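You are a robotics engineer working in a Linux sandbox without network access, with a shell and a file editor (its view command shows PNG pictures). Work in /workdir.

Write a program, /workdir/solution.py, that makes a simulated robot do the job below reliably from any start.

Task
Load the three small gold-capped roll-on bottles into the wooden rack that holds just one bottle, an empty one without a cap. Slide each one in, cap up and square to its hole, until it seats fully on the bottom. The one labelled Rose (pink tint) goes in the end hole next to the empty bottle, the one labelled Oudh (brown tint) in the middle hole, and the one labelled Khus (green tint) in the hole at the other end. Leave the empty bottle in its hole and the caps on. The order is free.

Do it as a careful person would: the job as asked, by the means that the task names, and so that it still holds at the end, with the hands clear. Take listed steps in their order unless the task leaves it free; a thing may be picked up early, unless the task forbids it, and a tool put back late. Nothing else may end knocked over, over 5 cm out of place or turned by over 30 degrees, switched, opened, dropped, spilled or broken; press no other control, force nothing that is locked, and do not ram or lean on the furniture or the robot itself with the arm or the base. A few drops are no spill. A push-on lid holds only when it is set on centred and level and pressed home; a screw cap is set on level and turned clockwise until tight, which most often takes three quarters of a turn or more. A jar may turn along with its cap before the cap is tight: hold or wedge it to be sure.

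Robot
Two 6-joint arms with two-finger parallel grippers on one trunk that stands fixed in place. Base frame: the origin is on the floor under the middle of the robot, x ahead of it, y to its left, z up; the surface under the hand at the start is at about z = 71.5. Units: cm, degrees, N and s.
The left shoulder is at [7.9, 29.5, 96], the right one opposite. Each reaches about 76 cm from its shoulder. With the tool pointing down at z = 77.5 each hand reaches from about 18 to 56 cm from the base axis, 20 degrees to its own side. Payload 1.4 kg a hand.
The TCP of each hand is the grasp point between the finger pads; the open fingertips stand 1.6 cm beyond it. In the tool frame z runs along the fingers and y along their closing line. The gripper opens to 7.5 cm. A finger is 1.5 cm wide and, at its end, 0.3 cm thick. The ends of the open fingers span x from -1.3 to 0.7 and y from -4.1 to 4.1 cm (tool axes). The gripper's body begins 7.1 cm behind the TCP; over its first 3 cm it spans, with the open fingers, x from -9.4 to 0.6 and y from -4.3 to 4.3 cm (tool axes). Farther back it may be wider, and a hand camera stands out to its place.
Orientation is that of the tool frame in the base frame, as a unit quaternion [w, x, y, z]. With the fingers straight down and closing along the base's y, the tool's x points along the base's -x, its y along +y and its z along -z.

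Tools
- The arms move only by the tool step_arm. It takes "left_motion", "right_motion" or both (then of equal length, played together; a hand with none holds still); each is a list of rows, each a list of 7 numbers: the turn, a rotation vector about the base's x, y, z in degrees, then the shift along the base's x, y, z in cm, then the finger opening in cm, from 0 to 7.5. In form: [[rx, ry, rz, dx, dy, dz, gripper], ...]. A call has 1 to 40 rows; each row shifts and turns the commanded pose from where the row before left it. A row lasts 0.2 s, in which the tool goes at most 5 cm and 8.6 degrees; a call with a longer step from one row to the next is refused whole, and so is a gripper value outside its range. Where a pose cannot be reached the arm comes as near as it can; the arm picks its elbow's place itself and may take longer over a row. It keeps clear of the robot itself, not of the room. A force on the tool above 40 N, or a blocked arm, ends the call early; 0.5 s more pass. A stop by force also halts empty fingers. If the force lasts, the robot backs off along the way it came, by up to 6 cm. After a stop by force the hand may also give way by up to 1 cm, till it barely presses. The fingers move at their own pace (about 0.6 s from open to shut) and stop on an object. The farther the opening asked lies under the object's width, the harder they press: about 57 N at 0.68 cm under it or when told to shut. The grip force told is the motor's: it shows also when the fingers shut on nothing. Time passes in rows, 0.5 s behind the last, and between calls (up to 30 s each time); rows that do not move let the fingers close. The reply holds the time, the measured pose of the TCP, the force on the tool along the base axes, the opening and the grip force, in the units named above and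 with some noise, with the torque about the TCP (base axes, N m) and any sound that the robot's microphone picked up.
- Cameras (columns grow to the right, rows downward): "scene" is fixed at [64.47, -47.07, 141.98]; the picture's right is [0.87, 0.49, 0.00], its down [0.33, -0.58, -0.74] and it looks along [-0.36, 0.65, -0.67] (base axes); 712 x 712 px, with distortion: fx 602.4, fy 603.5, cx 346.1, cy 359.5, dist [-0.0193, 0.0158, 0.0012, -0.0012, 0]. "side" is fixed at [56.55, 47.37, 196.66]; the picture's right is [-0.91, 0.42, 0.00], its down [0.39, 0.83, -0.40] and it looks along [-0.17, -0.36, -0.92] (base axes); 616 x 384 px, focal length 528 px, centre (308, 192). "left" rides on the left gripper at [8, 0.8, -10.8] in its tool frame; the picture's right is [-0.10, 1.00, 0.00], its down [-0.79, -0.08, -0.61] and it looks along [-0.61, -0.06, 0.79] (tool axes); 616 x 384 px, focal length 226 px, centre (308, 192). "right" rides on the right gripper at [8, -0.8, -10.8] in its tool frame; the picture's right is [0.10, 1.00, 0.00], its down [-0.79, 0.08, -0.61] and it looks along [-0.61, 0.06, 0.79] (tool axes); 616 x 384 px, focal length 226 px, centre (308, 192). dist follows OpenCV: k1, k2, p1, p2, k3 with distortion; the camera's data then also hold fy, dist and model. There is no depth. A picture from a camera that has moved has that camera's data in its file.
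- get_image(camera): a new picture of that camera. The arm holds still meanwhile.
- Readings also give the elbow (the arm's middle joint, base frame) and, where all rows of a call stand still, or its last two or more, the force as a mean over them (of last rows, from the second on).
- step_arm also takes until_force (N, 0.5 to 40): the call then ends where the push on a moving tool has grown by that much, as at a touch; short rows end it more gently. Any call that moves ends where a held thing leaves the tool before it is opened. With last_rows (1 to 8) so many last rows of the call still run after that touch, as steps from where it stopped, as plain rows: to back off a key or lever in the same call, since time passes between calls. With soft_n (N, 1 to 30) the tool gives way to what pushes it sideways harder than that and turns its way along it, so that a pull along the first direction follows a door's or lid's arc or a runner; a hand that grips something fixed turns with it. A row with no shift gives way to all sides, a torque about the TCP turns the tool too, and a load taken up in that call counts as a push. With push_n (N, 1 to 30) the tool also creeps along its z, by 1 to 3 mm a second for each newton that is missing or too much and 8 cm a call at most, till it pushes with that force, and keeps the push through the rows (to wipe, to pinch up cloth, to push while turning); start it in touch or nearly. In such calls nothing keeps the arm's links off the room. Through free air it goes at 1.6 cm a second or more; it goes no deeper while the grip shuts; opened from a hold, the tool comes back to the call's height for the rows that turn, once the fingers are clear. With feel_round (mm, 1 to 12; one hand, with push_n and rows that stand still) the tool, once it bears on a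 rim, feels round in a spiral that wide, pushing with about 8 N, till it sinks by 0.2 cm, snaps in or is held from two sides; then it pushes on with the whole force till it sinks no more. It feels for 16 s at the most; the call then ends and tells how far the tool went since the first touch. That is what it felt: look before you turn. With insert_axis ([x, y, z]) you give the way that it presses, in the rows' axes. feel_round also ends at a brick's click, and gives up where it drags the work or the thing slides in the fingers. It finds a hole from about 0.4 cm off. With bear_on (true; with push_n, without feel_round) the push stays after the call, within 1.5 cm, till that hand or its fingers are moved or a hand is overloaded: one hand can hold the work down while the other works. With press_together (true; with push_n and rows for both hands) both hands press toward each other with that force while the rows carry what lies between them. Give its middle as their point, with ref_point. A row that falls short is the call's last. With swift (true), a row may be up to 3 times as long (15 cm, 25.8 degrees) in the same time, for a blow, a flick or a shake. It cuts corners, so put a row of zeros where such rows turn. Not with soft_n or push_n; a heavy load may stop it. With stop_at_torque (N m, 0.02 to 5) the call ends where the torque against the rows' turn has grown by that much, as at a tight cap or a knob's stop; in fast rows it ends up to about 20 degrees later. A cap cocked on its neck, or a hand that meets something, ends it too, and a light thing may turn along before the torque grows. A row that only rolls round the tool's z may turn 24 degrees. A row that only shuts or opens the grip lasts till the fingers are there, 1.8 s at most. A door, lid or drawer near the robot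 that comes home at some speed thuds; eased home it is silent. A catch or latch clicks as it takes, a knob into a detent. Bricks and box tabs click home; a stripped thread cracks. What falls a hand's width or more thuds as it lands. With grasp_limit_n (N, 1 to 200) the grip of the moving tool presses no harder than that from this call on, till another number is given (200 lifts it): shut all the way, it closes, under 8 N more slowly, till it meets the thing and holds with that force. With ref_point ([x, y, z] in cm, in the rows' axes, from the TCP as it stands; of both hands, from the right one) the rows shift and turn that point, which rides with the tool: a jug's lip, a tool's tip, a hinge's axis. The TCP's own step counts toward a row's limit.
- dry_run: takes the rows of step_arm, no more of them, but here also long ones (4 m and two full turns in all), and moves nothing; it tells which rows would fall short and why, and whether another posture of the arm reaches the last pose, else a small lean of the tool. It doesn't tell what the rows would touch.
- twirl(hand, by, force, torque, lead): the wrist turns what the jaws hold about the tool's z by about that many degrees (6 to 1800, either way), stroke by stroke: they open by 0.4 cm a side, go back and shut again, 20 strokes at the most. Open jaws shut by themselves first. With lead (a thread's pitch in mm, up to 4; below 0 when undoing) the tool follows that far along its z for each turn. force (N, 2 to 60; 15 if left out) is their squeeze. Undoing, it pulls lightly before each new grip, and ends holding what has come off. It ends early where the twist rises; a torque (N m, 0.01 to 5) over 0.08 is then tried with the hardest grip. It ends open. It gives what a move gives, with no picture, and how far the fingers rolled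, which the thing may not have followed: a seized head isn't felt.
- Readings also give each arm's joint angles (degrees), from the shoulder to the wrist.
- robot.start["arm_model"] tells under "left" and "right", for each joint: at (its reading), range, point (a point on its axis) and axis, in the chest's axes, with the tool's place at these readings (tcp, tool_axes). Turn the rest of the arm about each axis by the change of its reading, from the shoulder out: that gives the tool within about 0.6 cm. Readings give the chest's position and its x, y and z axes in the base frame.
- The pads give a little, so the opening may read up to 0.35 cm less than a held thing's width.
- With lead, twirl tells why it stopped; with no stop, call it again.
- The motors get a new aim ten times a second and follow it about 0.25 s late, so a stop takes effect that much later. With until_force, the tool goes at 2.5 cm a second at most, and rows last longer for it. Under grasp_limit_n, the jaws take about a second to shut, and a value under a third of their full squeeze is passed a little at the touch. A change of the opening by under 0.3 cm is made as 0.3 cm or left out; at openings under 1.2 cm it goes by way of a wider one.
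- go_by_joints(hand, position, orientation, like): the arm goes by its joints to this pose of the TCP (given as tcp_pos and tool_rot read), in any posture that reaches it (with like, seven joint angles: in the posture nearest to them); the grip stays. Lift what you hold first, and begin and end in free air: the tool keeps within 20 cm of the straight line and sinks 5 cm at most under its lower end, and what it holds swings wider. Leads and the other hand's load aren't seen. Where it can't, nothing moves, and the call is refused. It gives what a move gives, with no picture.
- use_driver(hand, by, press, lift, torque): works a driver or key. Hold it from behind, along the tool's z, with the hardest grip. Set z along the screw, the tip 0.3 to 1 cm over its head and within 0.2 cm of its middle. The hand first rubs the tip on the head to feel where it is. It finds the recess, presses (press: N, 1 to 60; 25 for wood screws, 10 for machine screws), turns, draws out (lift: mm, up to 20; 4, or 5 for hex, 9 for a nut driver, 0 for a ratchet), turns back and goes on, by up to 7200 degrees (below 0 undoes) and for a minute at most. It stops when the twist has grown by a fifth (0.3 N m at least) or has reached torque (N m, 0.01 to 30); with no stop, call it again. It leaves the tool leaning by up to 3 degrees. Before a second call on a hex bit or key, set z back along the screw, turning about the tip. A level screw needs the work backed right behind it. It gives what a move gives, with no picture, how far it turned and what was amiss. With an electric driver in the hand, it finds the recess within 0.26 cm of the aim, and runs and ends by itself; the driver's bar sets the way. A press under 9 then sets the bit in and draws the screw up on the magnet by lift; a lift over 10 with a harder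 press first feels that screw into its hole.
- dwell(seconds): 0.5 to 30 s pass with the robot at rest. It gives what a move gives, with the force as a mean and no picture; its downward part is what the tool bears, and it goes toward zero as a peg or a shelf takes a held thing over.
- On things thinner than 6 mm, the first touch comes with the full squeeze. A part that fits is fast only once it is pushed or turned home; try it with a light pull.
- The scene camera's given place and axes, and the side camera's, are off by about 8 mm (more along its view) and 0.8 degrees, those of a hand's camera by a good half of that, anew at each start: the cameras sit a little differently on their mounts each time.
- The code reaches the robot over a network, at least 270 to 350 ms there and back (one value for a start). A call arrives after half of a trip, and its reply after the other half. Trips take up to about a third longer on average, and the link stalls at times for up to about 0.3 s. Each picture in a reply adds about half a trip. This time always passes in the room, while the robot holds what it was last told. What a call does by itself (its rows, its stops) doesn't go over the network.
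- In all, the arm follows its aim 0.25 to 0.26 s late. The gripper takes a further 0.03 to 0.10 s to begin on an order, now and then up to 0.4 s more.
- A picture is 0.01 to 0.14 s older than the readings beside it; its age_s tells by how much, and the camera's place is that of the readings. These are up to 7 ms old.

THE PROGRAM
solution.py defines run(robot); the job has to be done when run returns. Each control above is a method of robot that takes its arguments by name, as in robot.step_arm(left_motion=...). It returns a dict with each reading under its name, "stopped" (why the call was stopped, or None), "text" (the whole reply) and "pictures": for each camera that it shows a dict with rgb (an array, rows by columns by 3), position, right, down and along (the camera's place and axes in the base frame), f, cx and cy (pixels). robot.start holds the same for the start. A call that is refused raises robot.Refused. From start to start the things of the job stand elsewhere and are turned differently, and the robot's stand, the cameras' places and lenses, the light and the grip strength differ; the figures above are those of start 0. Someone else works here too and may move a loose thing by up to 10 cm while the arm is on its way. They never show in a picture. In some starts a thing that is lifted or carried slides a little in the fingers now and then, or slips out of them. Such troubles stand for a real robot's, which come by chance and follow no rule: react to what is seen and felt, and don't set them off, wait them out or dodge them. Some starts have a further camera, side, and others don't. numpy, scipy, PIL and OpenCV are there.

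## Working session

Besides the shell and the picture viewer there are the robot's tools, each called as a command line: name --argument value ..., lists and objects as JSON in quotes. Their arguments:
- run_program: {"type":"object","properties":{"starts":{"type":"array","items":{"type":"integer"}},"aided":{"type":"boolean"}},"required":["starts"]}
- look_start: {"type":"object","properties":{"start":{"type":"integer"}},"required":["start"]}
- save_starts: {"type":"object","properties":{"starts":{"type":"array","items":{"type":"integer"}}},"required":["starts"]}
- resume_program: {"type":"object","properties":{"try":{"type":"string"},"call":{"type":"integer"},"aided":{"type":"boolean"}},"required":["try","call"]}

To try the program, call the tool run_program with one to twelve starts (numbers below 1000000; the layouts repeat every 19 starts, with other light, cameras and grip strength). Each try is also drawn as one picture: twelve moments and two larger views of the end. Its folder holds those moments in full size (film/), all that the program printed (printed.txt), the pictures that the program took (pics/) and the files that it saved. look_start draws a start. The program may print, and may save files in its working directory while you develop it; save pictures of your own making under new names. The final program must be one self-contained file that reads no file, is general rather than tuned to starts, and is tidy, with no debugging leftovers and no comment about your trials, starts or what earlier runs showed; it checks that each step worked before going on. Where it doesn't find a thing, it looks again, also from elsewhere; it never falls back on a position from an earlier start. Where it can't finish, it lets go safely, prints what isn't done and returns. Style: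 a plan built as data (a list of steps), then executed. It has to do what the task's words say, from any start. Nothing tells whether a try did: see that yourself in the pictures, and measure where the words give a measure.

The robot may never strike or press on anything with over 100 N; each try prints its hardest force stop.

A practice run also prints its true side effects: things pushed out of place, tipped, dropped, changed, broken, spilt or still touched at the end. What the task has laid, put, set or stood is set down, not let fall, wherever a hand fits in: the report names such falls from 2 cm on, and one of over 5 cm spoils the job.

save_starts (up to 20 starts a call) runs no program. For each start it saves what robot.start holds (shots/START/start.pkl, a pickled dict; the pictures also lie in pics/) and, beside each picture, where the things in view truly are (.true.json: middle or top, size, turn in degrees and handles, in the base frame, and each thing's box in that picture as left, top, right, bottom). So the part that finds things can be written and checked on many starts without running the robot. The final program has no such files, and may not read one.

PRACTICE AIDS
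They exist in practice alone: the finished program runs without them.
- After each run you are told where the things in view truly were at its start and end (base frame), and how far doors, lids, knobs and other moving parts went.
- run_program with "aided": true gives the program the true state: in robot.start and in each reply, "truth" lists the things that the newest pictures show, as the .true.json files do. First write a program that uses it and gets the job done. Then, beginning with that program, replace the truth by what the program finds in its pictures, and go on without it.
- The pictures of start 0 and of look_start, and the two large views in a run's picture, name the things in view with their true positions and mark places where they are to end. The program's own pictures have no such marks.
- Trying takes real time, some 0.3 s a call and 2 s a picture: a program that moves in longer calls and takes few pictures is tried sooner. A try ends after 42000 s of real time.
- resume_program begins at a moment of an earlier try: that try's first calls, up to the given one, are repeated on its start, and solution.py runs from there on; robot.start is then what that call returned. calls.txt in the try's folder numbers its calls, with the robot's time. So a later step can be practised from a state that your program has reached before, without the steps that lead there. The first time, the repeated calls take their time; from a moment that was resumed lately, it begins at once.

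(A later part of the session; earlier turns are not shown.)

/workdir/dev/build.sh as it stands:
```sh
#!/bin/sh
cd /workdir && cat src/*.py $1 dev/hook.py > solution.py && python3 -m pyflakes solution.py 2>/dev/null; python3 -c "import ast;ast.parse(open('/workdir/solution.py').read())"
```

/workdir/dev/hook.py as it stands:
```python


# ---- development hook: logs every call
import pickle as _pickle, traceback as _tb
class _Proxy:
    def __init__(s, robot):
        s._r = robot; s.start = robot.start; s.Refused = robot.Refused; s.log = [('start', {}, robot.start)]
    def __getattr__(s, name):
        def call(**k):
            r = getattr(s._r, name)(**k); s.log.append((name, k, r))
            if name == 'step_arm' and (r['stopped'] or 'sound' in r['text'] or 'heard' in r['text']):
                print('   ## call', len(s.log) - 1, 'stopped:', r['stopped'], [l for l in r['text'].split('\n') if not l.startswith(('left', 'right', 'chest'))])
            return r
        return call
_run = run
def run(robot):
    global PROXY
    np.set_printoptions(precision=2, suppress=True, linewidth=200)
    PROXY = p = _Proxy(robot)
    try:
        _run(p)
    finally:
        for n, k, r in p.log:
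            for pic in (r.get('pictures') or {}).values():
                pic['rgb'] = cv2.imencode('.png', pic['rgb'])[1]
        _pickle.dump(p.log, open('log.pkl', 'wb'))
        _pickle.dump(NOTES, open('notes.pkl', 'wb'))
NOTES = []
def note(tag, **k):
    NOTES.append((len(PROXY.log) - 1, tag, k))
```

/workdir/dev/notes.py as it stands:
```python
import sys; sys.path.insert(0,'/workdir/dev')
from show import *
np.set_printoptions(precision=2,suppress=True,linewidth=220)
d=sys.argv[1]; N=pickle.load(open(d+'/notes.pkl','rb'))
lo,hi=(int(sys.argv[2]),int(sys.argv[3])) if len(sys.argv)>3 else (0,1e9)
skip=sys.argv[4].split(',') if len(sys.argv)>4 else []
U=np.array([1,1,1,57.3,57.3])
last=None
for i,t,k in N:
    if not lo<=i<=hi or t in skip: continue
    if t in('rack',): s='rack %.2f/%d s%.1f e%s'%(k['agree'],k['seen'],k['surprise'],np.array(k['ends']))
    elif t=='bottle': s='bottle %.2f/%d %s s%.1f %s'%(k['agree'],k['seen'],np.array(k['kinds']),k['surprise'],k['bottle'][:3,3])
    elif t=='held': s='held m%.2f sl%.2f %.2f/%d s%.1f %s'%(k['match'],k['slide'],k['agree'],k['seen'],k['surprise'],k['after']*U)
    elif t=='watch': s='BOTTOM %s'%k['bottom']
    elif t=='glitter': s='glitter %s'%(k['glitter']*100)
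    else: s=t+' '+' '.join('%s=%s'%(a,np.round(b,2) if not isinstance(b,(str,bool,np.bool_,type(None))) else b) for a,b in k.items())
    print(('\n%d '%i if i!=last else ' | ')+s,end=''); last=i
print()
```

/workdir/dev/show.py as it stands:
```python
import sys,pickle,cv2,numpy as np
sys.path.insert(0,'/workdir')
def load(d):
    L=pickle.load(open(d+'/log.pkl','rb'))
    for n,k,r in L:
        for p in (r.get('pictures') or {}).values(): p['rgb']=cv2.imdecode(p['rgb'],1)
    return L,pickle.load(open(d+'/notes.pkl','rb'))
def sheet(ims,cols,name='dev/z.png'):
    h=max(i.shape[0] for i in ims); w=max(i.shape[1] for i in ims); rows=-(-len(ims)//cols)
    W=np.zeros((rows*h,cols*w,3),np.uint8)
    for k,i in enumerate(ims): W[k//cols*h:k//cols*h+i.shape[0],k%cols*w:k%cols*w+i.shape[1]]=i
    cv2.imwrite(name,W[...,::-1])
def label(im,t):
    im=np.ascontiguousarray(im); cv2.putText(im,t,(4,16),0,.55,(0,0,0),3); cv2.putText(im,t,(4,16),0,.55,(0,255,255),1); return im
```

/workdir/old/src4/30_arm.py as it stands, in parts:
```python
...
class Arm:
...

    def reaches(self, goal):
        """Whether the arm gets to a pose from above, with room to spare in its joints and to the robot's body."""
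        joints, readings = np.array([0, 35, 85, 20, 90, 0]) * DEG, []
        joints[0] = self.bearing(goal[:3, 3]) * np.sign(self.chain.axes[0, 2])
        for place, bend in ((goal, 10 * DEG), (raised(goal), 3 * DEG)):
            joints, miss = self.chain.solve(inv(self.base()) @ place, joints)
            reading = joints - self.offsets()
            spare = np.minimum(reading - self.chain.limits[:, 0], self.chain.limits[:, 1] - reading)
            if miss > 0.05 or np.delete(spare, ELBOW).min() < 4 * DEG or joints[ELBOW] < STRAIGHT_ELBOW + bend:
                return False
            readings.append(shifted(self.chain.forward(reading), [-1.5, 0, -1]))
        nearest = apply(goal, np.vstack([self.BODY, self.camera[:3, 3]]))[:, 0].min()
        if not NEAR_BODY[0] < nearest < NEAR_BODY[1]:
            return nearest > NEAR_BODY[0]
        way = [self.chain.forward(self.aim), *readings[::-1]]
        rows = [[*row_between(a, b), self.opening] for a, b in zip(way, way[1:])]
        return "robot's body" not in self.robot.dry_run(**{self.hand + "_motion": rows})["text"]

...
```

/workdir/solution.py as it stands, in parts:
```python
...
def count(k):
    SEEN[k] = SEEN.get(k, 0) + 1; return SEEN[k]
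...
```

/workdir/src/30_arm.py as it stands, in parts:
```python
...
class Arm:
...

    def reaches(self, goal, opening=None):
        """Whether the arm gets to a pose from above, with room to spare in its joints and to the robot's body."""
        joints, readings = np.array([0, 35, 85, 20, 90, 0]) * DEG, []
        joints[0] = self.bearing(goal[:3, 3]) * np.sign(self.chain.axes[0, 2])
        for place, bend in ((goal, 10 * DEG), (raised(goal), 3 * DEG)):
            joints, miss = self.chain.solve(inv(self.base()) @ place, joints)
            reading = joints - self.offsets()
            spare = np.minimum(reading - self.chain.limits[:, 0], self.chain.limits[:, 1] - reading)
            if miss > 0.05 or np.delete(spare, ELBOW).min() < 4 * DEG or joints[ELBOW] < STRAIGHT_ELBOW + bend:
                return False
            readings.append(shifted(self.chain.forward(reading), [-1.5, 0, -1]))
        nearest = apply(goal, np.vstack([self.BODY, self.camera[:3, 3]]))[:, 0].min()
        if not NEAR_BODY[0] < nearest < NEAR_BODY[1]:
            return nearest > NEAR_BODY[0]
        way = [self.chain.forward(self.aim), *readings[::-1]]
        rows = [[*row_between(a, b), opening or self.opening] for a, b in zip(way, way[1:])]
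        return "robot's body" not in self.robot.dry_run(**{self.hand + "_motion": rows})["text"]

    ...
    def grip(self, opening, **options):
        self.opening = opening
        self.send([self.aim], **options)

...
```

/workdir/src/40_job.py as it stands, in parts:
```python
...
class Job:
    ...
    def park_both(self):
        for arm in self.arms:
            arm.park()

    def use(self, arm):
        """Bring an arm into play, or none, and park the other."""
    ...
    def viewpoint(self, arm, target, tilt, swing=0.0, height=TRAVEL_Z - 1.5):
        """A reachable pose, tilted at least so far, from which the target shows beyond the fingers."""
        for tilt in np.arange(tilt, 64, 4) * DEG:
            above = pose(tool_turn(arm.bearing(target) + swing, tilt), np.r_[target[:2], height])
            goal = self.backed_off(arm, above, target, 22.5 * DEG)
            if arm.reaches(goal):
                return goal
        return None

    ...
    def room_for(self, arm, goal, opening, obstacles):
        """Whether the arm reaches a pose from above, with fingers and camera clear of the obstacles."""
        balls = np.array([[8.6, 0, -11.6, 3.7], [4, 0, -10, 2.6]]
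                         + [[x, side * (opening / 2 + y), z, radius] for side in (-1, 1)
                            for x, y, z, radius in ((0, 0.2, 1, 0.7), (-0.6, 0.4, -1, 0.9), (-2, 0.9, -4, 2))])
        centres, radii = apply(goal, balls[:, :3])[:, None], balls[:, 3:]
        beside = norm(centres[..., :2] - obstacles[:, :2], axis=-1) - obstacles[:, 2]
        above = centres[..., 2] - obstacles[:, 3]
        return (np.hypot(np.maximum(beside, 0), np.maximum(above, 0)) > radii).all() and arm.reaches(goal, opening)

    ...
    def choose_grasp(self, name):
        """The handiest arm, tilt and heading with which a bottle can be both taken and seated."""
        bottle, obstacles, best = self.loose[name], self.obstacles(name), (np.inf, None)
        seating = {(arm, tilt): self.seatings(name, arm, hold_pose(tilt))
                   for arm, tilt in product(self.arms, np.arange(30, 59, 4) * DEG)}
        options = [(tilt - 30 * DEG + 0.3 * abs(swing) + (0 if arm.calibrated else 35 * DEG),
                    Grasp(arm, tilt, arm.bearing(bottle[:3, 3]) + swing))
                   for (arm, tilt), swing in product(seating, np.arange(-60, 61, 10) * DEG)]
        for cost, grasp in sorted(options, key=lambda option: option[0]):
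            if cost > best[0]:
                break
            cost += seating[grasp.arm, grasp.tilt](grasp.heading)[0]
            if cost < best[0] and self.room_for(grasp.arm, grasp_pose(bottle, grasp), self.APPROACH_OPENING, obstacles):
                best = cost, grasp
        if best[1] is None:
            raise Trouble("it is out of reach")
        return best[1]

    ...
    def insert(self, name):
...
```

```bash
cd /workdir && python3 dev/notes.py runs/016_start91 50 85 | cut -c1-220 | tail -22
```

```text
53 slid match=0.48 slide=3.5 swing=0.0 | held m0.48 sl3.50 0.53/55 s4.1 [-0.26 -0.01  8.72 28.47 -0.23] | trouble text=it does not show in the fingers
57 slid match=0.56 slide=3.5 swing=0.0 | held m0.56 sl3.50 0.71/56 s5.4 [-0.32 -0.    8.8  27.66 -0.33] | rack 0.95/220 s1.7 e[1. 1.] | BOTTOM [-2.18  2.2   3.95]
60 held m0.99 sl0.00 0.75/56 s3.8 [-0.39 -0.01  8.88 27.55 -0.42] | rack 0.91/195 s2.2 e[1.] | BOTTOM [-0.04  0.05  1.7 ]
62 held m0.97 sl0.00 0.79/56 s3.7 [-0.45 -0.01  8.93 27.87 -0.51] | rack 0.90/208 s1.7 e[1. 1.] | BOTTOM [-0.31  0.43  0.7 ]
64 held m0.96 sl-0.05 0.84/56 s3.4 [-0.5  -0.01  8.96 27.89 -0.57] | rack 0.92/206 s2.2 e[1. 1.] | BOTTOM [-0.09  0.08  0.45]
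66 held m0.90 sl-0.05 0.73/49 s3.3 [-0.53 -0.01  8.98 27.94 -0.53] | rack 0.91/220 s1.7 e[1. 1.] | BOTTOM [-0.32  0.38 -1.23]
68 slid match=0.85 slide=-0.1 swing=3.0 | held m0.85 sl-0.10 0.89/46 s2.9 [-0.61 -0.01  8.99 29.55 -0.66] | rack 0.91/220 s1.6 e[1. 1.] | BOTTOM [-0.2   0.2  -2.11]
70 slid match=0.77 slide=-0.3 swing=10.0 | held m0.77 sl-0.30 0.87/46 s3.5 [-0.76 -0.03  8.88 37.54 -0.57] | rack 0.89/208 s2.1 e[1. 1.] | BOTTOM [-0.11  0.12 -2.04]
74 rack 0.89/178 s2.4 e[1.] | bottle 0.86/50 [1.   0.9  1.   1.   0.38] s3.2 [ 41.83 -12.38  72.48] | seated found=True at=[-0.16  0.16 -2.17] | grasp text=Oudh: left hand, tilt 30, heading -16
76 rack 1.00/13 s1.3 e[] | bottle 0.95/63 [1.   1.   1.   1.   0.79] s2.6 [63.74 14.03 71.54]
78 rack 0.00/0 s0.0 e[] | bottle 0.89/63 [0.71 0.86 1.   1.   0.86] s3.2 [63.71 13.89 71.54]
80 rack 0.00/0 s0.0 e[] | bottle 0.89/63 [0.57 0.9  1.   1.   0.86] s3.1 [63.72 13.85 71.54] | pick miss miss=[-0.31  0.18  0.13]
82 rack 0.00/0 s0.0 e[] | bottle 0.87/63 [0.57 1.   1.   0.86 0.71] s3.3 [63.75 13.87 71.54] | pick miss miss=[ 0.19  0.05 -0.07]
84 bottle 0.80/44 [0.67 1.   1.   0.67 0.58] s2.9 [63.69 13.89 71.54]
```

```bash
cd /workdir && python3 - <<'E'
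def edit(p,pairs):
    s=open(p).read()
    for a,b in pairs:
        assert s.count(a)==1,(s.count(a),a)
        s=s.replace(a,b)
    open(p,'w').write(s)
edit('src/30_arm.py',[("    def reaches(self, goal, opening=None):","    def reaches(self, goal):"),
 ("opening or self.opening]","self.opening]")])
edit('src/40_job.py',[("arm.reaches(goal, opening)","arm.reaches(goal)"),
('''        bottle, obstacles, best = self.loose[name], self.obstacles(name), (np.inf, None)
''','''        for arm in self.arms:
            arm.grip(self.RELEASE_OPENING)          # a dry run takes the fingers as they stand
        bottle, obstacles, best = self.loose[name], self.obstacles(name), (np.inf, None)
''')])
E
dev/build.sh && sed -i 's/^def note(tag, \*\*k):/def note(tag, **k):\n    if tag == "grasp": print(k["text"])/' dev/hook.py && dev/build.sh && tail -4 solution.py
```

```text
NOTES = []
def note(tag, **k):
    if tag == "grasp": print(k["text"])
    NOTES.append((len(PROXY.log) - 1, tag, k))
```

run_program --starts '[86,42,97,99,105,107]'

```text
start 86: the program ran to its end; ended at 291 s after 261 calls; force stops 0; side effects: none; picture: runs/017_start86/film.png
truly, at the start (base frame, cm): labelled roll-on bottle middle [55.2, 15.6, 74.8], turned -135.0 degrees; first sales rack hole top [34.1, -5.5, 72.3], turned -135.0 degrees; labelled roll-on bottle middle [46.0, 10.6, 74.8], turned -135.0 degrees; third sales rack hole top [29.0, -10.6, 72.3], turned -135.0 degrees; labelled roll-on bottle middle [41.0, 1.4, 74.8], turned -135.0 degrees; fifth sales rack hole top [23.9, -15.7, 72.3], turned -135.0 degrees; roll-on bottle middle [31.5, -8.1, 75.6], turned -135.0 degrees; sales rack middle [29.0, -10.6, 73.0], turned -135.0 degrees; gold cap middle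 [41.0, 1.4, 78.1], turned -135.0 degrees; felt pen middle [47.8, -17.9, 71.9], turned -37.0 degrees; gold cap middle [46.0, 10.6, 78.1], turned -135.0 degrees; syringe plunger middle [52.1, -23.3, 72.4], slid to -0.0 (shut 0.0, open 5.8); syringe middle [53.5, -22.2, 72.4], turned -141.0 degrees; roller plug middle [57.0, -7.4, 72.5], turned 62.0 degrees; tester card middle [26.9, -39.6, 71.5], turned -131.0 degrees; steel plug dish middle [58.7, -8.5, 72.3], turned -135.0 degrees
truly, at the end (base frame, cm): labelled roll-on bottle middle [34.3, -5.7, 75.6], turned -141.0 degrees; first sales rack hole top [34.1, -5.6, 72.3], turned -135.0 degrees; labelled roll-on bottle middle [29.0, -10.9, 75.6], turned -138.0 degrees; third sales rack hole top [29.0, -10.7, 72.3], turned -135.0 degrees; labelled roll-on bottle middle [24.0, -16.0, 75.6], turned -136.0 degrees; fifth sales rack hole top [23.9, -15.8, 72.3], turned -135.0 degrees; roll-on bottle middle [31.6, -8.1, 75.6], turned -135.0 degrees; tester card middle [20.5, -47.4, 71.5], turned -140.0 degrees; tester card middle [26.9, -39.6, 71.5], turned -131.0 degrees; small glass beaker middle [11.3, -58.0, 74.4], turned -135.0 degrees; small steel funnel middle [21.6, -61.9, 73.5], turned -135.0 degrees; atomiser button middle [24.8, -72.8, 81.3], slid to -0.0 (shut 0.0, open 0.6); rose water atomiser middle [24.8, -72.8, 75.8], turned -135.0 degrees; gold cap middle [24.0, -16.0, 78.9], turned -136.0 degrees; sponge middle [4.6, -67.5, 72.8]; gold cap middle [29.0, -10.9, 78.9], turned -138.0 degrees
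truly, parts that move: syringe plunger slides from 0 (shut) to 58 (open) mm: -0 at the start, -0 to -0 on the way, -0 at the end; atomiser button slides from 0 (shut) to 6 (open) mm: -0 at the start, -0 to -0 on the way, -0 at the end
Khus: left hand, tilt 30, heading -90
Oudh: left hand, tilt 30, heading -56
Rose: left hand, tilt 30, heading -27
All three bottles are seated.

start 42: the program ran to its end; ended at 237 s after 199 calls; force stops 0; side effects: none; picture: runs/017_start42/film.png
truly, at the start (base frame, cm): labelled roll-on bottle middle [55.2, 8.5, 74.8], turned -135.0 degrees; first sales rack hole top [34.1, -12.6, 72.3], turned -135.0 degrees; labelled roll-on bottle middle [46.0, 3.5, 74.8], turned -135.0 degrees; third sales rack hole top [29.0, -17.7, 72.3], turned -135.0 degrees; labelled roll-on bottle middle [41.0, -5.7, 74.8], turned -135.0 degrees; fifth sales rack hole top [23.9, -22.8, 72.3], turned -135.0 degrees; roll-on bottle middle [31.5, -15.1, 75.6], turned -135.0 degrees; sales rack middle [29.0, -17.7, 73.0], turned -135.0 degrees; gold cap middle [41.0, -5.7, 78.1], turned -135.0 degrees; felt pen middle [47.7, -25.0, 71.9], turned -37.0 degrees; syringe plunger middle [52.1, -30.4, 72.4], slid to -0.0 (shut 0.0, open 5.8); syringe middle [53.5, -29.3, 72.4], turned -141.0 degrees; gold cap middle [46.0, 3.5, 78.1], turned -135.0 degrees; roller plug middle [57.0, -14.5, 72.5], turned 62.0 degrees; tester card middle [26.9, -46.7, 71.5], turned -131.0 degrees; steel plug dish middle [58.7, -15.6, 72.3], turned -135.0 degrees
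truly, at the end (base frame, cm): labelled roll-on bottle middle [34.2, -12.8, 75.6], turned -128.0 degrees; first sales rack hole top [34.1, -12.6, 72.3], turned -135.0 degrees; labelled roll-on bottle middle [29.1, -17.9, 75.6], turned -135.0 degrees; third sales rack hole top [29.0, -17.7, 72.3], turned -135.0 degrees; labelled roll-on bottle middle [24.0, -23.1, 75.6], turned -143.0 degrees; fifth sales rack hole top [24.0, -22.9, 72.3], turned -135.0 degrees; roll-on bottle middle [31.6, -15.2, 75.6], turned -135.0 degrees; tester card middle [26.9, -46.7, 71.5], turned -131.0 degrees; tester card middle [20.5, -54.4, 71.5], turned -140.0 degrees; gold cap middle [24.0, -23.1, 78.9], turned -143.0 degrees; small glass beaker middle [11.3, -65.1, 74.4], turned -135.0 degrees; small steel funnel middle [21.6, -68.9, 73.5], turned -135.0 degrees; gold cap middle [29.1, -17.9, 78.9], turned -135.0 degrees; atomiser button middle [24.7, -79.9, 81.3], slid to -0.0 (shut 0.0, open 0.6); rose water atomiser middle [24.7, -79.9, 75.8], turned -135.0 degrees; sales rack middle [29.0, -17.7, 73.0], turned -135.0 degrees
truly, parts that move: syringe plunger slides from 0 (shut) to 58 (open) mm: -0 at the start, -0 to -0 on the way, -0 at the end; atomiser button slides from 0 (shut) to 6 (open) mm: -0 at the start, -0 to -0 on the way, -0 at the end
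Khus: left hand, tilt 30, heading -64
Oudh: left hand, tilt 30, heading -63
Rose: left hand, tilt 30, heading -53
All three bottles are seated.

start 97: the program ran to its end; ended at 291 s after 268 calls; force stops 0; side effects: none; picture: runs/017_start97/film.png
truly, at the start (base frame, cm): labelled roll-on bottle middle [55.2, 15.6, 74.8], turned -135.0 degrees; first sales rack hole top [34.1, -5.5, 72.3], turned -135.0 degrees; labelled roll-on bottle middle [46.0, 10.6, 74.8], turned -135.0 degrees; third sales rack hole top [29.0, -10.6, 72.3], turned -135.0 degrees; labelled roll-on bottle middle [41.0, 1.4, 74.8], turned -135.0 degrees; fifth sales rack hole top [23.9, -15.7, 72.3], turned -135.0 degrees; roll-on bottle middle [31.5, -8.1, 75.6], turned -135.0 degrees; sales rack middle [29.0, -10.6, 73.0], turned -135.0 degrees; felt pen middle [47.7, -17.9, 71.9], turned -37.0 degrees; gold cap middle [41.0, 1.4, 78.1], turned -135.0 degrees; syringe plunger middle [52.1, -23.3, 72.4], slid to -0.0 (shut 0.0, open 5.8); syringe middle [53.5, -22.2, 72.4], turned -141.0 degrees; tester card middle [26.9, -39.6, 71.5], turned -131.0 degrees; roll-on bottle middle [55.7, -45.3, 87.8], turned -115.0 degrees; roller plug middle [57.0, -7.4, 72.5], turned 62.0 degrees; roller plug middle [59.8, -10.4, 72.5], turned -31.0 degrees
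truly, at the end (base frame, cm): labelled roll-on bottle middle [34.3, -5.8, 75.6], turned -140.0 degrees; first sales rack hole top [34.2, -5.7, 72.3], turned -135.0 degrees; labelled roll-on bottle middle [29.2, -11.0, 75.6], turned -138.0 degrees; third sales rack hole top [29.1, -10.8, 72.3], turned -135.0 degrees; labelled roll-on bottle middle [24.1, -16.1, 75.6], turned -136.0 degrees; fifth sales rack hole top [24.0, -15.9, 72.3], turned -135.0 degrees; roll-on bottle middle [31.6, -8.2, 75.6], turned -135.0 degrees; tester card middle [20.5, -47.4, 71.5], turned -140.0 degrees; tester card middle [26.9, -39.6, 71.5], turned -131.0 degrees; small glass beaker middle [11.3, -58.0, 74.4], turned -135.0 degrees; small steel funnel middle [21.6, -61.9, 73.5], turned -135.0 degrees; atomiser button middle [24.7, -72.8, 81.3], slid to -0.0 (shut 0.0, open 0.6); roll-on bottle middle [55.7, -45.3, 87.8], turned -115.0 degrees; rose water atomiser middle [24.7, -72.8, 75.8], turned -135.0 degrees; gold cap middle [24.1, -16.1, 78.9], turned -136.0 degrees; sponge middle [4.6, -67.5, 72.8]
truly, parts that move: syringe plunger slides from 0 (shut) to 58 (open) mm: -0 at the start, -0 to -0 on the way, -0 at the end; atomiser button slides from 0 (shut) to 6 (open) mm: -0 at the start, -0 to -0 on the way, -0 at the end
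Khus: left hand, tilt 30, heading -78
Oudh: left hand, tilt 30, heading -54
Rose: left hand, tilt 30, heading -25
All three bottles are seated.

start 99: the program ran to its end; ended at 1336 s after 1033 calls; force stops 1, the hardest at 58 N; side effects: none; picture: runs/017_start99/film.png
truly, at the start (base frame, cm): labelled roll-on bottle middle [55.2, 8.5, 74.8], turned -135.0 degrees; first sales rack hole top [34.1, -12.6, 72.3], turned -135.0 degrees; labelled roll-on bottle middle [46.0, 3.5, 74.8], turned -135.0 degrees; third sales rack hole top [29.0, -17.7, 72.3], turned -135.0 degrees; labelled roll-on bottle middle [41.0, -5.7, 74.8], turned -135.0 degrees; fifth sales rack hole top [23.9, -22.8, 72.3], turned -135.0 degrees; roll-on bottle middle [31.5, -15.1, 75.6], turned -135.0 degrees; felt pen middle [47.7, -25.0, 71.9], turned -37.0 degrees; syringe plunger middle [52.1, -30.4, 72.4], slid to -0.0 (shut 0.0, open 5.8); syringe middle [53.5, -29.3, 72.4], turned -141.0 degrees; sales rack middle [29.0, -17.7, 73.0], turned -135.0 degrees; gold cap middle [41.0, -5.7, 78.1], turned -135.0 degrees; roll-on bottle middle [55.7, -52.4, 87.8], turned -115.0 degrees; tester card middle [26.9, -46.7, 71.5], turned -131.0 degrees; roller plug middle [57.0, -14.5, 72.5], turned 62.0 degrees; black screw cap middle [60.0, -52.0, 85.8], turned -135.0 degrees
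truly, at the end (base frame, cm): labelled roll-on bottle middle [34.4, -12.5, 75.6], turned -158.0 degrees; first sales rack hole top [34.2, -12.5, 72.3], turned -135.0 degrees; labelled roll-on bottle middle [46.7, 3.8, 72.4], turned -47.0 degrees; third sales rack hole top [29.1, -17.7, 72.3], turned -135.0 degrees; labelled roll-on bottle middle [42.3, -7.2, 72.4], turned -27.0 degrees; fifth sales rack hole top [24.1, -22.8, 72.3], turned -135.0 degrees; roll-on bottle middle [32.1, -14.8, 75.7], turned -126.0 degrees; tester card middle [26.9, -46.7, 71.5], turned -131.0 degrees; tester card middle [20.5, -54.4, 71.5], turned -140.0 degrees; small glass beaker middle [11.3, -65.1, 74.4], turned -135.0 degrees; small steel funnel middle [21.6, -68.9, 73.5], turned -135.0 degrees; roll-on bottle middle [55.7, -52.4, 87.8], turned -116.0 degrees; atomiser button middle [24.7, -79.9, 81.3], slid to -0.0 (shut 0.0, open 0.6); black screw cap middle [60.0, -52.0, 85.8], turned -135.0 degrees; sales rack middle [29.1, -17.7, 73.0], turned -135.0 degrees; rose water atomiser middle [24.7, -79.9, 75.8], turned -135.0 degrees
truly, parts that move: syringe plunger slides from 0 (shut) to 58 (open) mm: -0 at the start, -0 to -0 on the way, -0 at the end; atomiser button slides from 0 (shut) to 6 (open) mm: -0 at the start, -0 to -0 on the way, -0 at the end
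Khus: right hand, tilt 30, heading 64
load Khus: the rack was lost from view
load Khus: it does not show in the fingers
load Khus: it does not show in the fingers
load Khus: it does not show in the fingers
Oudh: right hand, tilt 30, heading 39
load Oudh: the rack has been moved
load Oudh: the rack has been moved
load Oudh: the rack has been moved
load Oudh: the rack has been moved
Rose: right hand, tilt 46, heading 7
load Rose: the rack was lost from view
load Rose: the rack was lost from view
load Rose: the rack was lost from view
load Rose: the rack was lost from view
check the rack: Khus and Oudh and Rose not seen standing in the rack
Khus: right hand, tilt 30, heading 64
load Khus: it is not where it was
load Khus: it is nowhere to be seen
   ## call 643 stopped: stopped in row 24 (right hand): the force on the tool passed its limit at 58 N (the readings are from after the stop); the commanded pose is now the measured one ['t: 866.0', 'stops so far: 1, the hardest at 58 N', 'stopped in row 24 (right hand): the force on the tool passed its limit at 58 N (the readings are from after the stop); the commanded pose is now the measured one']
load Khus: the right arm was stopped: stopped in row 24 (right hand): the force on the tool passed its limit at 58 N (the readings are from after the stop); the commanded pose is now the measured one
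Khus: right hand, tilt 38, heading 51
load Khus: it is not where it was
Oudh: right hand, tilt 30, heading 49
load Oudh: the rack has been moved
load Oudh: the rack has been moved
load Oudh: the rack has been moved
load Oudh: the rack has been moved
Rose: right hand, tilt 38, heading 37
check the rack: Khus and Oudh not seen standing in the rack
Not loaded: Oudh, Khus

start 105: the program ran to its end; ended at 238 s after 226 calls; force stops 0; side effects: none; picture: runs/017_start105/film.png
truly, at the start (base frame, cm): labelled roll-on bottle middle [55.2, 15.6, 74.8], turned -135.0 degrees; first sales rack hole top [34.1, -5.5, 72.3], turned -135.0 degrees; labelled roll-on bottle middle [46.0, 10.6, 74.8], turned -135.0 degrees; third sales rack hole top [29.0, -10.6, 72.3], turned -135.0 degrees; labelled roll-on bottle middle [41.0, 1.4, 74.8], turned -135.0 degrees; fifth sales rack hole top [23.9, -15.7, 72.3], turned -135.0 degrees; roll-on bottle middle [31.5, -8.1, 75.6], turned -135.0 degrees; sales rack middle [29.0, -10.6, 73.0], turned -135.0 degrees; gold cap middle [41.0, 1.4, 78.1], turned -135.0 degrees; felt pen middle [47.8, -17.9, 71.9], turned -37.0 degrees; gold cap middle [46.0, 10.6, 78.1], turned -135.0 degrees; syringe plunger middle [52.1, -23.3, 72.4], slid to -0.0 (shut 0.0, open 5.8); syringe middle [53.5, -22.2, 72.4], turned -141.0 degrees; tester card middle [26.9, -39.6, 71.5], turned -131.0 degrees; roller plug middle [57.0, -7.4, 72.5], turned 62.0 degrees; steel plug dish middle [58.7, -8.5, 72.3], turned -135.0 degrees
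truly, at the end (base frame, cm): labelled roll-on bottle middle [34.3, -5.9, 75.6], turned -132.0 degrees; first sales rack hole top [34.2, -5.7, 72.3], turned -135.0 degrees; labelled roll-on bottle middle [29.2, -10.9, 75.6], turned -141.0 degrees; third sales rack hole top [29.1, -10.7, 72.3], turned -135.0 degrees; labelled roll-on bottle middle [24.1, -15.8, 75.6], turned -135.0 degrees; fifth sales rack hole top [24.0, -15.8, 72.3], turned -135.0 degrees; roll-on bottle middle [31.7, -8.2, 75.6], turned -136.0 degrees; tester card middle [20.5, -47.4, 71.5], turned -140.0 degrees; tester card middle [26.9, -39.6, 71.5], turned -131.0 degrees; small glass beaker middle [11.3, -58.0, 74.4], turned -135.0 degrees; small steel funnel middle [21.6, -61.9, 73.5], turned -135.0 degrees; atomiser button middle [24.8, -72.8, 81.3], slid to -0.0 (shut 0.0, open 0.6); rose water atomiser middle [24.8, -72.8, 75.8], turned -135.0 degrees; roll-on bottle middle [55.7, -45.3, 87.8], turned -115.0 degrees; sponge middle [4.6, -67.5, 72.8]; gold cap middle [24.1, -15.8, 78.9], turned -135.0 degrees
truly, parts that move: syringe plunger slides from 0 (shut) to 58 (open) mm: -0 at the start, -0 to -0 on the way, -0 at the end; atomiser button slides from 0 (shut) to 6 (open) mm: -0 at the start, -0 to -0 on the way, -0 at the end
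Khus: left hand, tilt 30, heading -90
Oudh: left hand, tilt 30, heading -56
Rose: left hand, tilt 30, heading -26
All three bottles are seated.

start 107: the program ran to its end; ended at 223 s after 189 calls; force stops 0; side effects: none; picture: runs/017_start107/film.png
truly, at the start (base frame, cm): labelled roll-on bottle middle [55.2, 8.5, 74.8], turned -135.0 degrees; first sales rack hole top [34.1, -12.6, 72.3], turned -135.0 degrees; labelled roll-on bottle middle [46.0, 3.5, 74.8], turned -135.0 degrees; third sales rack hole top [29.0, -17.7, 72.3], turned -135.0 degrees; labelled roll-on bottle middle [41.0, -5.7, 74.8], turned -135.0 degrees; fifth sales rack hole top [23.9, -22.8, 72.3], turned -135.0 degrees; roll-on bottle middle [31.5, -15.1, 75.6], turned -135.0 degrees; sales rack middle [29.0, -17.7, 73.0], turned -135.0 degrees; gold cap middle [41.0, -5.7, 78.1], turned -135.0 degrees; felt pen middle [47.7, -25.0, 71.9], turned -37.0 degrees; syringe plunger middle [52.1, -30.4, 72.4], slid to -0.0 (shut 0.0, open 5.8); syringe middle [53.5, -29.3, 72.4], turned -141.0 degrees; tester card middle [26.9, -46.7, 71.5], turned -131.0 degrees; gold cap middle [46.0, 3.5, 78.1], turned -135.0 degrees; roller plug middle [57.0, -14.5, 72.5], turned 62.0 degrees; roll-on bottle middle [55.7, -52.4, 87.8], turned -115.0 degrees
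truly, at the end (base frame, cm): labelled roll-on bottle middle [34.1, -12.7, 75.6], turned -145.0 degrees; first sales rack hole top [34.1, -12.6, 72.3], turned -135.0 degrees; labelled roll-on bottle middle [29.0, -17.9, 75.6], turned -136.0 degrees; third sales rack hole top [29.0, -17.7, 72.3], turned -135.0 degrees; labelled roll-on bottle middle [24.0, -22.8, 75.6], turned -138.0 degrees; fifth sales rack hole top [23.9, -22.8, 72.3], turned -135.0 degrees; roll-on bottle middle [31.5, -15.1, 75.6], turned -135.0 degrees; tester card middle [26.9, -46.7, 71.5], turned -131.0 degrees; tester card middle [20.5, -54.4, 71.5], turned -140.0 degrees; gold cap middle [24.0, -22.8, 78.9], turned -138.0 degrees; small glass beaker middle [11.3, -65.1, 74.4], turned -135.0 degrees; small steel funnel middle [21.6, -68.9, 73.5], turned -135.0 degrees; gold cap middle [29.0, -17.9, 78.9], turned -136.0 degrees; atomiser button middle [24.7, -79.9, 81.3], slid to -0.0 (shut 0.0, open 0.6); sales rack middle [29.0, -17.7, 73.0], turned -135.0 degrees; gold cap middle [34.1, -12.7, 78.9], turned -145.0 degrees
truly, parts that move: syringe plunger slides from 0 (shut) to 58 (open) mm: -0 at the start, -0 to -0 on the way, -0 at the end; atomiser button slides from 0 (shut) to 6 (open) mm: -0 at the start, -0 to -0 on the way, -0 at the end
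Khus: left hand, tilt 30, heading -65
Oudh: left hand, tilt 30, heading -63
Rose: left hand, tilt 30, heading -53
All three bottles are seated.
```

```bash
cd /workdir && python3 dev/notes.py runs/017_start99 0 130 | cut -c1-250 | head -60; python3 - <<'E'
import sys; sys.path.insert(0,'/workdir/dev')
from show import *
L,N=load('/workdir/runs/017_start99')
print([(i,k['camera']) for i,(n,k,r) in enumerate(L[:130]) if n=='get_image'])
E
```

```text
8 search rack agree=[0.95 0.89 0.76] seen=[214 174 220] surprise=1.57
12 rack 0.93/194 s2.6 e[1.]
16 rack 0.94/209 s1.5 e[1.] | glitter [3.06 4.3  5.47 9.95 2.  ]
20 guess score=1.0 at=[42.  -6.  71.5] axis=[0. 0. 1.] | bottle 0.86/63 [1.   0.95 0.71 1.   0.71] s3.1 [41.96 -6.05 71.48] | bottle 0.84/63 [1.   0.95 0.64 1.   0.71] s3.3 [41.48 -6.39 71.47] | bottle 0.48/63 [0.   0.43 0.71 0.   0.79] s3.0 [42.81 -
22 guess score=0.96 at=[56.75  8.25 71.5 ] axis=[0. 0. 1.] | bottle 0.81/63 [1.   0.86 0.71 1.   0.64] s3.4 [56.53  8.13 71.47] | bottle 0.81/63 [1.   0.86 0.71 1.   0.64] s3.4 [56.19  7.87 71.48] | bottle 0.49/63 [0.   0.62 0.79 0.   0.5 ] s2.8 [57.
24 guess score=0.97 at=[47.25  3.25 71.5 ] axis=[0. 0. 1.] | bottle 0.75/63 [1.   0.81 0.64 1.   0.5 ] s3.8 [47.23  3.32 71.47] | bottle 0.22/63 [0.   0.33 0.   0.29 0.36] s3.8 [46.13  2.47 71.47] | bottle 0.46/63 [0.   0.57 0.43 0.   0.79] s2.8 [48.
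83 grasp text=Khus: right hand, tilt 30, heading 64
85 rack 0.33/3 s0.4 e[] | bottle 0.73/63 [1.   0.95 0.43 1.   0.43] s3.4 [42.12 -6.1  71.44]
87 rack 1.00/4 s0.9 e[] | bottle 0.65/63 [0.71 0.86 0.43 0.86 0.43] s3.7 [42.06 -6.05 71.45] | guess score=1.09 at=[42.12 -5.85 71.5 ] axis=[0. 0. 1.] | bottle 0.65/63 [0.71 0.86 0.43 0.86 0.43] s3.5 [42.01 -5.95 71.46] | bottle 0.68/63 [0.43 0.86 0.
89 rack 0.48/27 s1.2 e[0.83] | bottle 0.83/63 [1.   1.   0.43 1.   0.79] s3.3 [42.03 -6.06 71.48] | pick miss miss=[-0.22 -0.02 -0.05]
91 bottle 0.74/34 [1.   1.   0.5  0.   0.75] s2.7 [42.01 -5.98 71.48]
93 held m0.97 sl0.00 0.82/34 s2.6 [-0.25 -0.02  5.39 29.45  0.09]
98 held m0.93 sl0.00 0.76/34 s2.7 [-0.22 -0.02  5.38 29.42  0.16] | rack 0.93/220 s1.7 e[1.  0.5] | BOTTOM [-1.03 -3.14  8.63]
101 held m0.93 sl0.00 0.79/34 s2.5 [-0.21 -0.01  5.37 29.38  0.14] | rack 0.86/207 s1.6 e[1.  0.5] | BOTTOM [-0.39 -0.23  1.72]
103 held m0.93 sl0.00 0.76/34 s2.4 [-0.19 -0.01  5.37 29.34  0.11] | rack 0.86/196 s2.7 e[1.  0.5] | BOTTOM [-0.46 -0.25  0.94]
105 held m0.92 sl0.00 0.71/34 s2.5 [-0.18 -0.01  5.36 29.22  0.11] | rack 0.90/194 s2.1 e[1.   0.83] | BOTTOM [-0.36 -0.09  0.5 ]
107 held m0.92 sl0.00 0.85/34 s2.4 [-0.16 -0.01  5.35 29.18  0.09] | rack 0.87/197 s1.8 e[1.  0.5] | BOTTOM [-0.02  0.08  0.72]
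109 held m0.93 sl0.00 0.72/40 s3.0 [-0.17 -0.01  5.37 29.27  0.04] | rack 0.87/196 s1.7 e[1.  0.5] | BOTTOM [-0.03 -0.23  0.72]
111 held m0.93 sl0.00 0.76/34 s2.6 [-0.16 -0.01  5.36 29.24  0.05] | rack 0.88/196 s1.9 e[1.  0.5] | BOTTOM [-0.02 -0.07  0.74]
113 held m0.91 sl-0.05 0.62/34 s3.2 [-0.16 -0.01  5.33 29.25  0.14] | rack 0.88/194 s1.8 e[1. 1.] | BOTTOM [-0.08  0.22  0.04]
115 held m0.88 sl-0.15 0.32/34 s3.4 [-0.16 -0.01  5.29 29.3   0.08] | rack 0.63/196 s6.8 e[1. 0.] | search rack agree=[0.59 0.51 0.53] seen=[196 199 194] surprise=6.1
118 search rack agree=[0.87 0.73 0.67] seen=[220 194 212] surprise=1.43 | trouble text=the rack was lost from view
125 held m0.90 sl-0.15 0.29/34 s3.4 [-0.16 -0.03  5.27 29.3   0.19] | rack 0.93/220 s1.7 e[1.   0.67] | BOTTOM [-1.26 -3.22  8.3 ]
128 held m0.87 sl-0.15 0.50/34 s3.4 [-0.15 -0.04  5.25 29.33  0.22] | rack 0.88/211 s1.7 e[1.  0.5] | BOTTOM [-0.35 -0.1   1.71]
130 held m0.89 sl-0.05 0.53/34 s2.9 [-0.14 -0.04  5.21 29.42  0.29] | rack 0.87/200 s1.8 e[1.  0.5] | BOTTOM [-0.49 -0.19  0.98]
[(3, 'scene'), (4, 'scene'), (7, 'right'), (8, 'right'), (11, 'right'), (12, 'right'), (15, 'right'), (16, 'right'), (18, 'scene'), (20, 'right'), (22, 'right'), (24, 'right'), (85, 'right'), (87, 'right'), (89, 'right'), (91, 'right'), (93, 'right'), (98, 'right'), (101, 'right'), (103, 'right'), (105, 'right'), (107, 'right'), (109, 'right'), (111, 'right'), (113, 'right'), (115, 'right'), (118, 'right'), (125, 'right'), (128, 'right')]
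```

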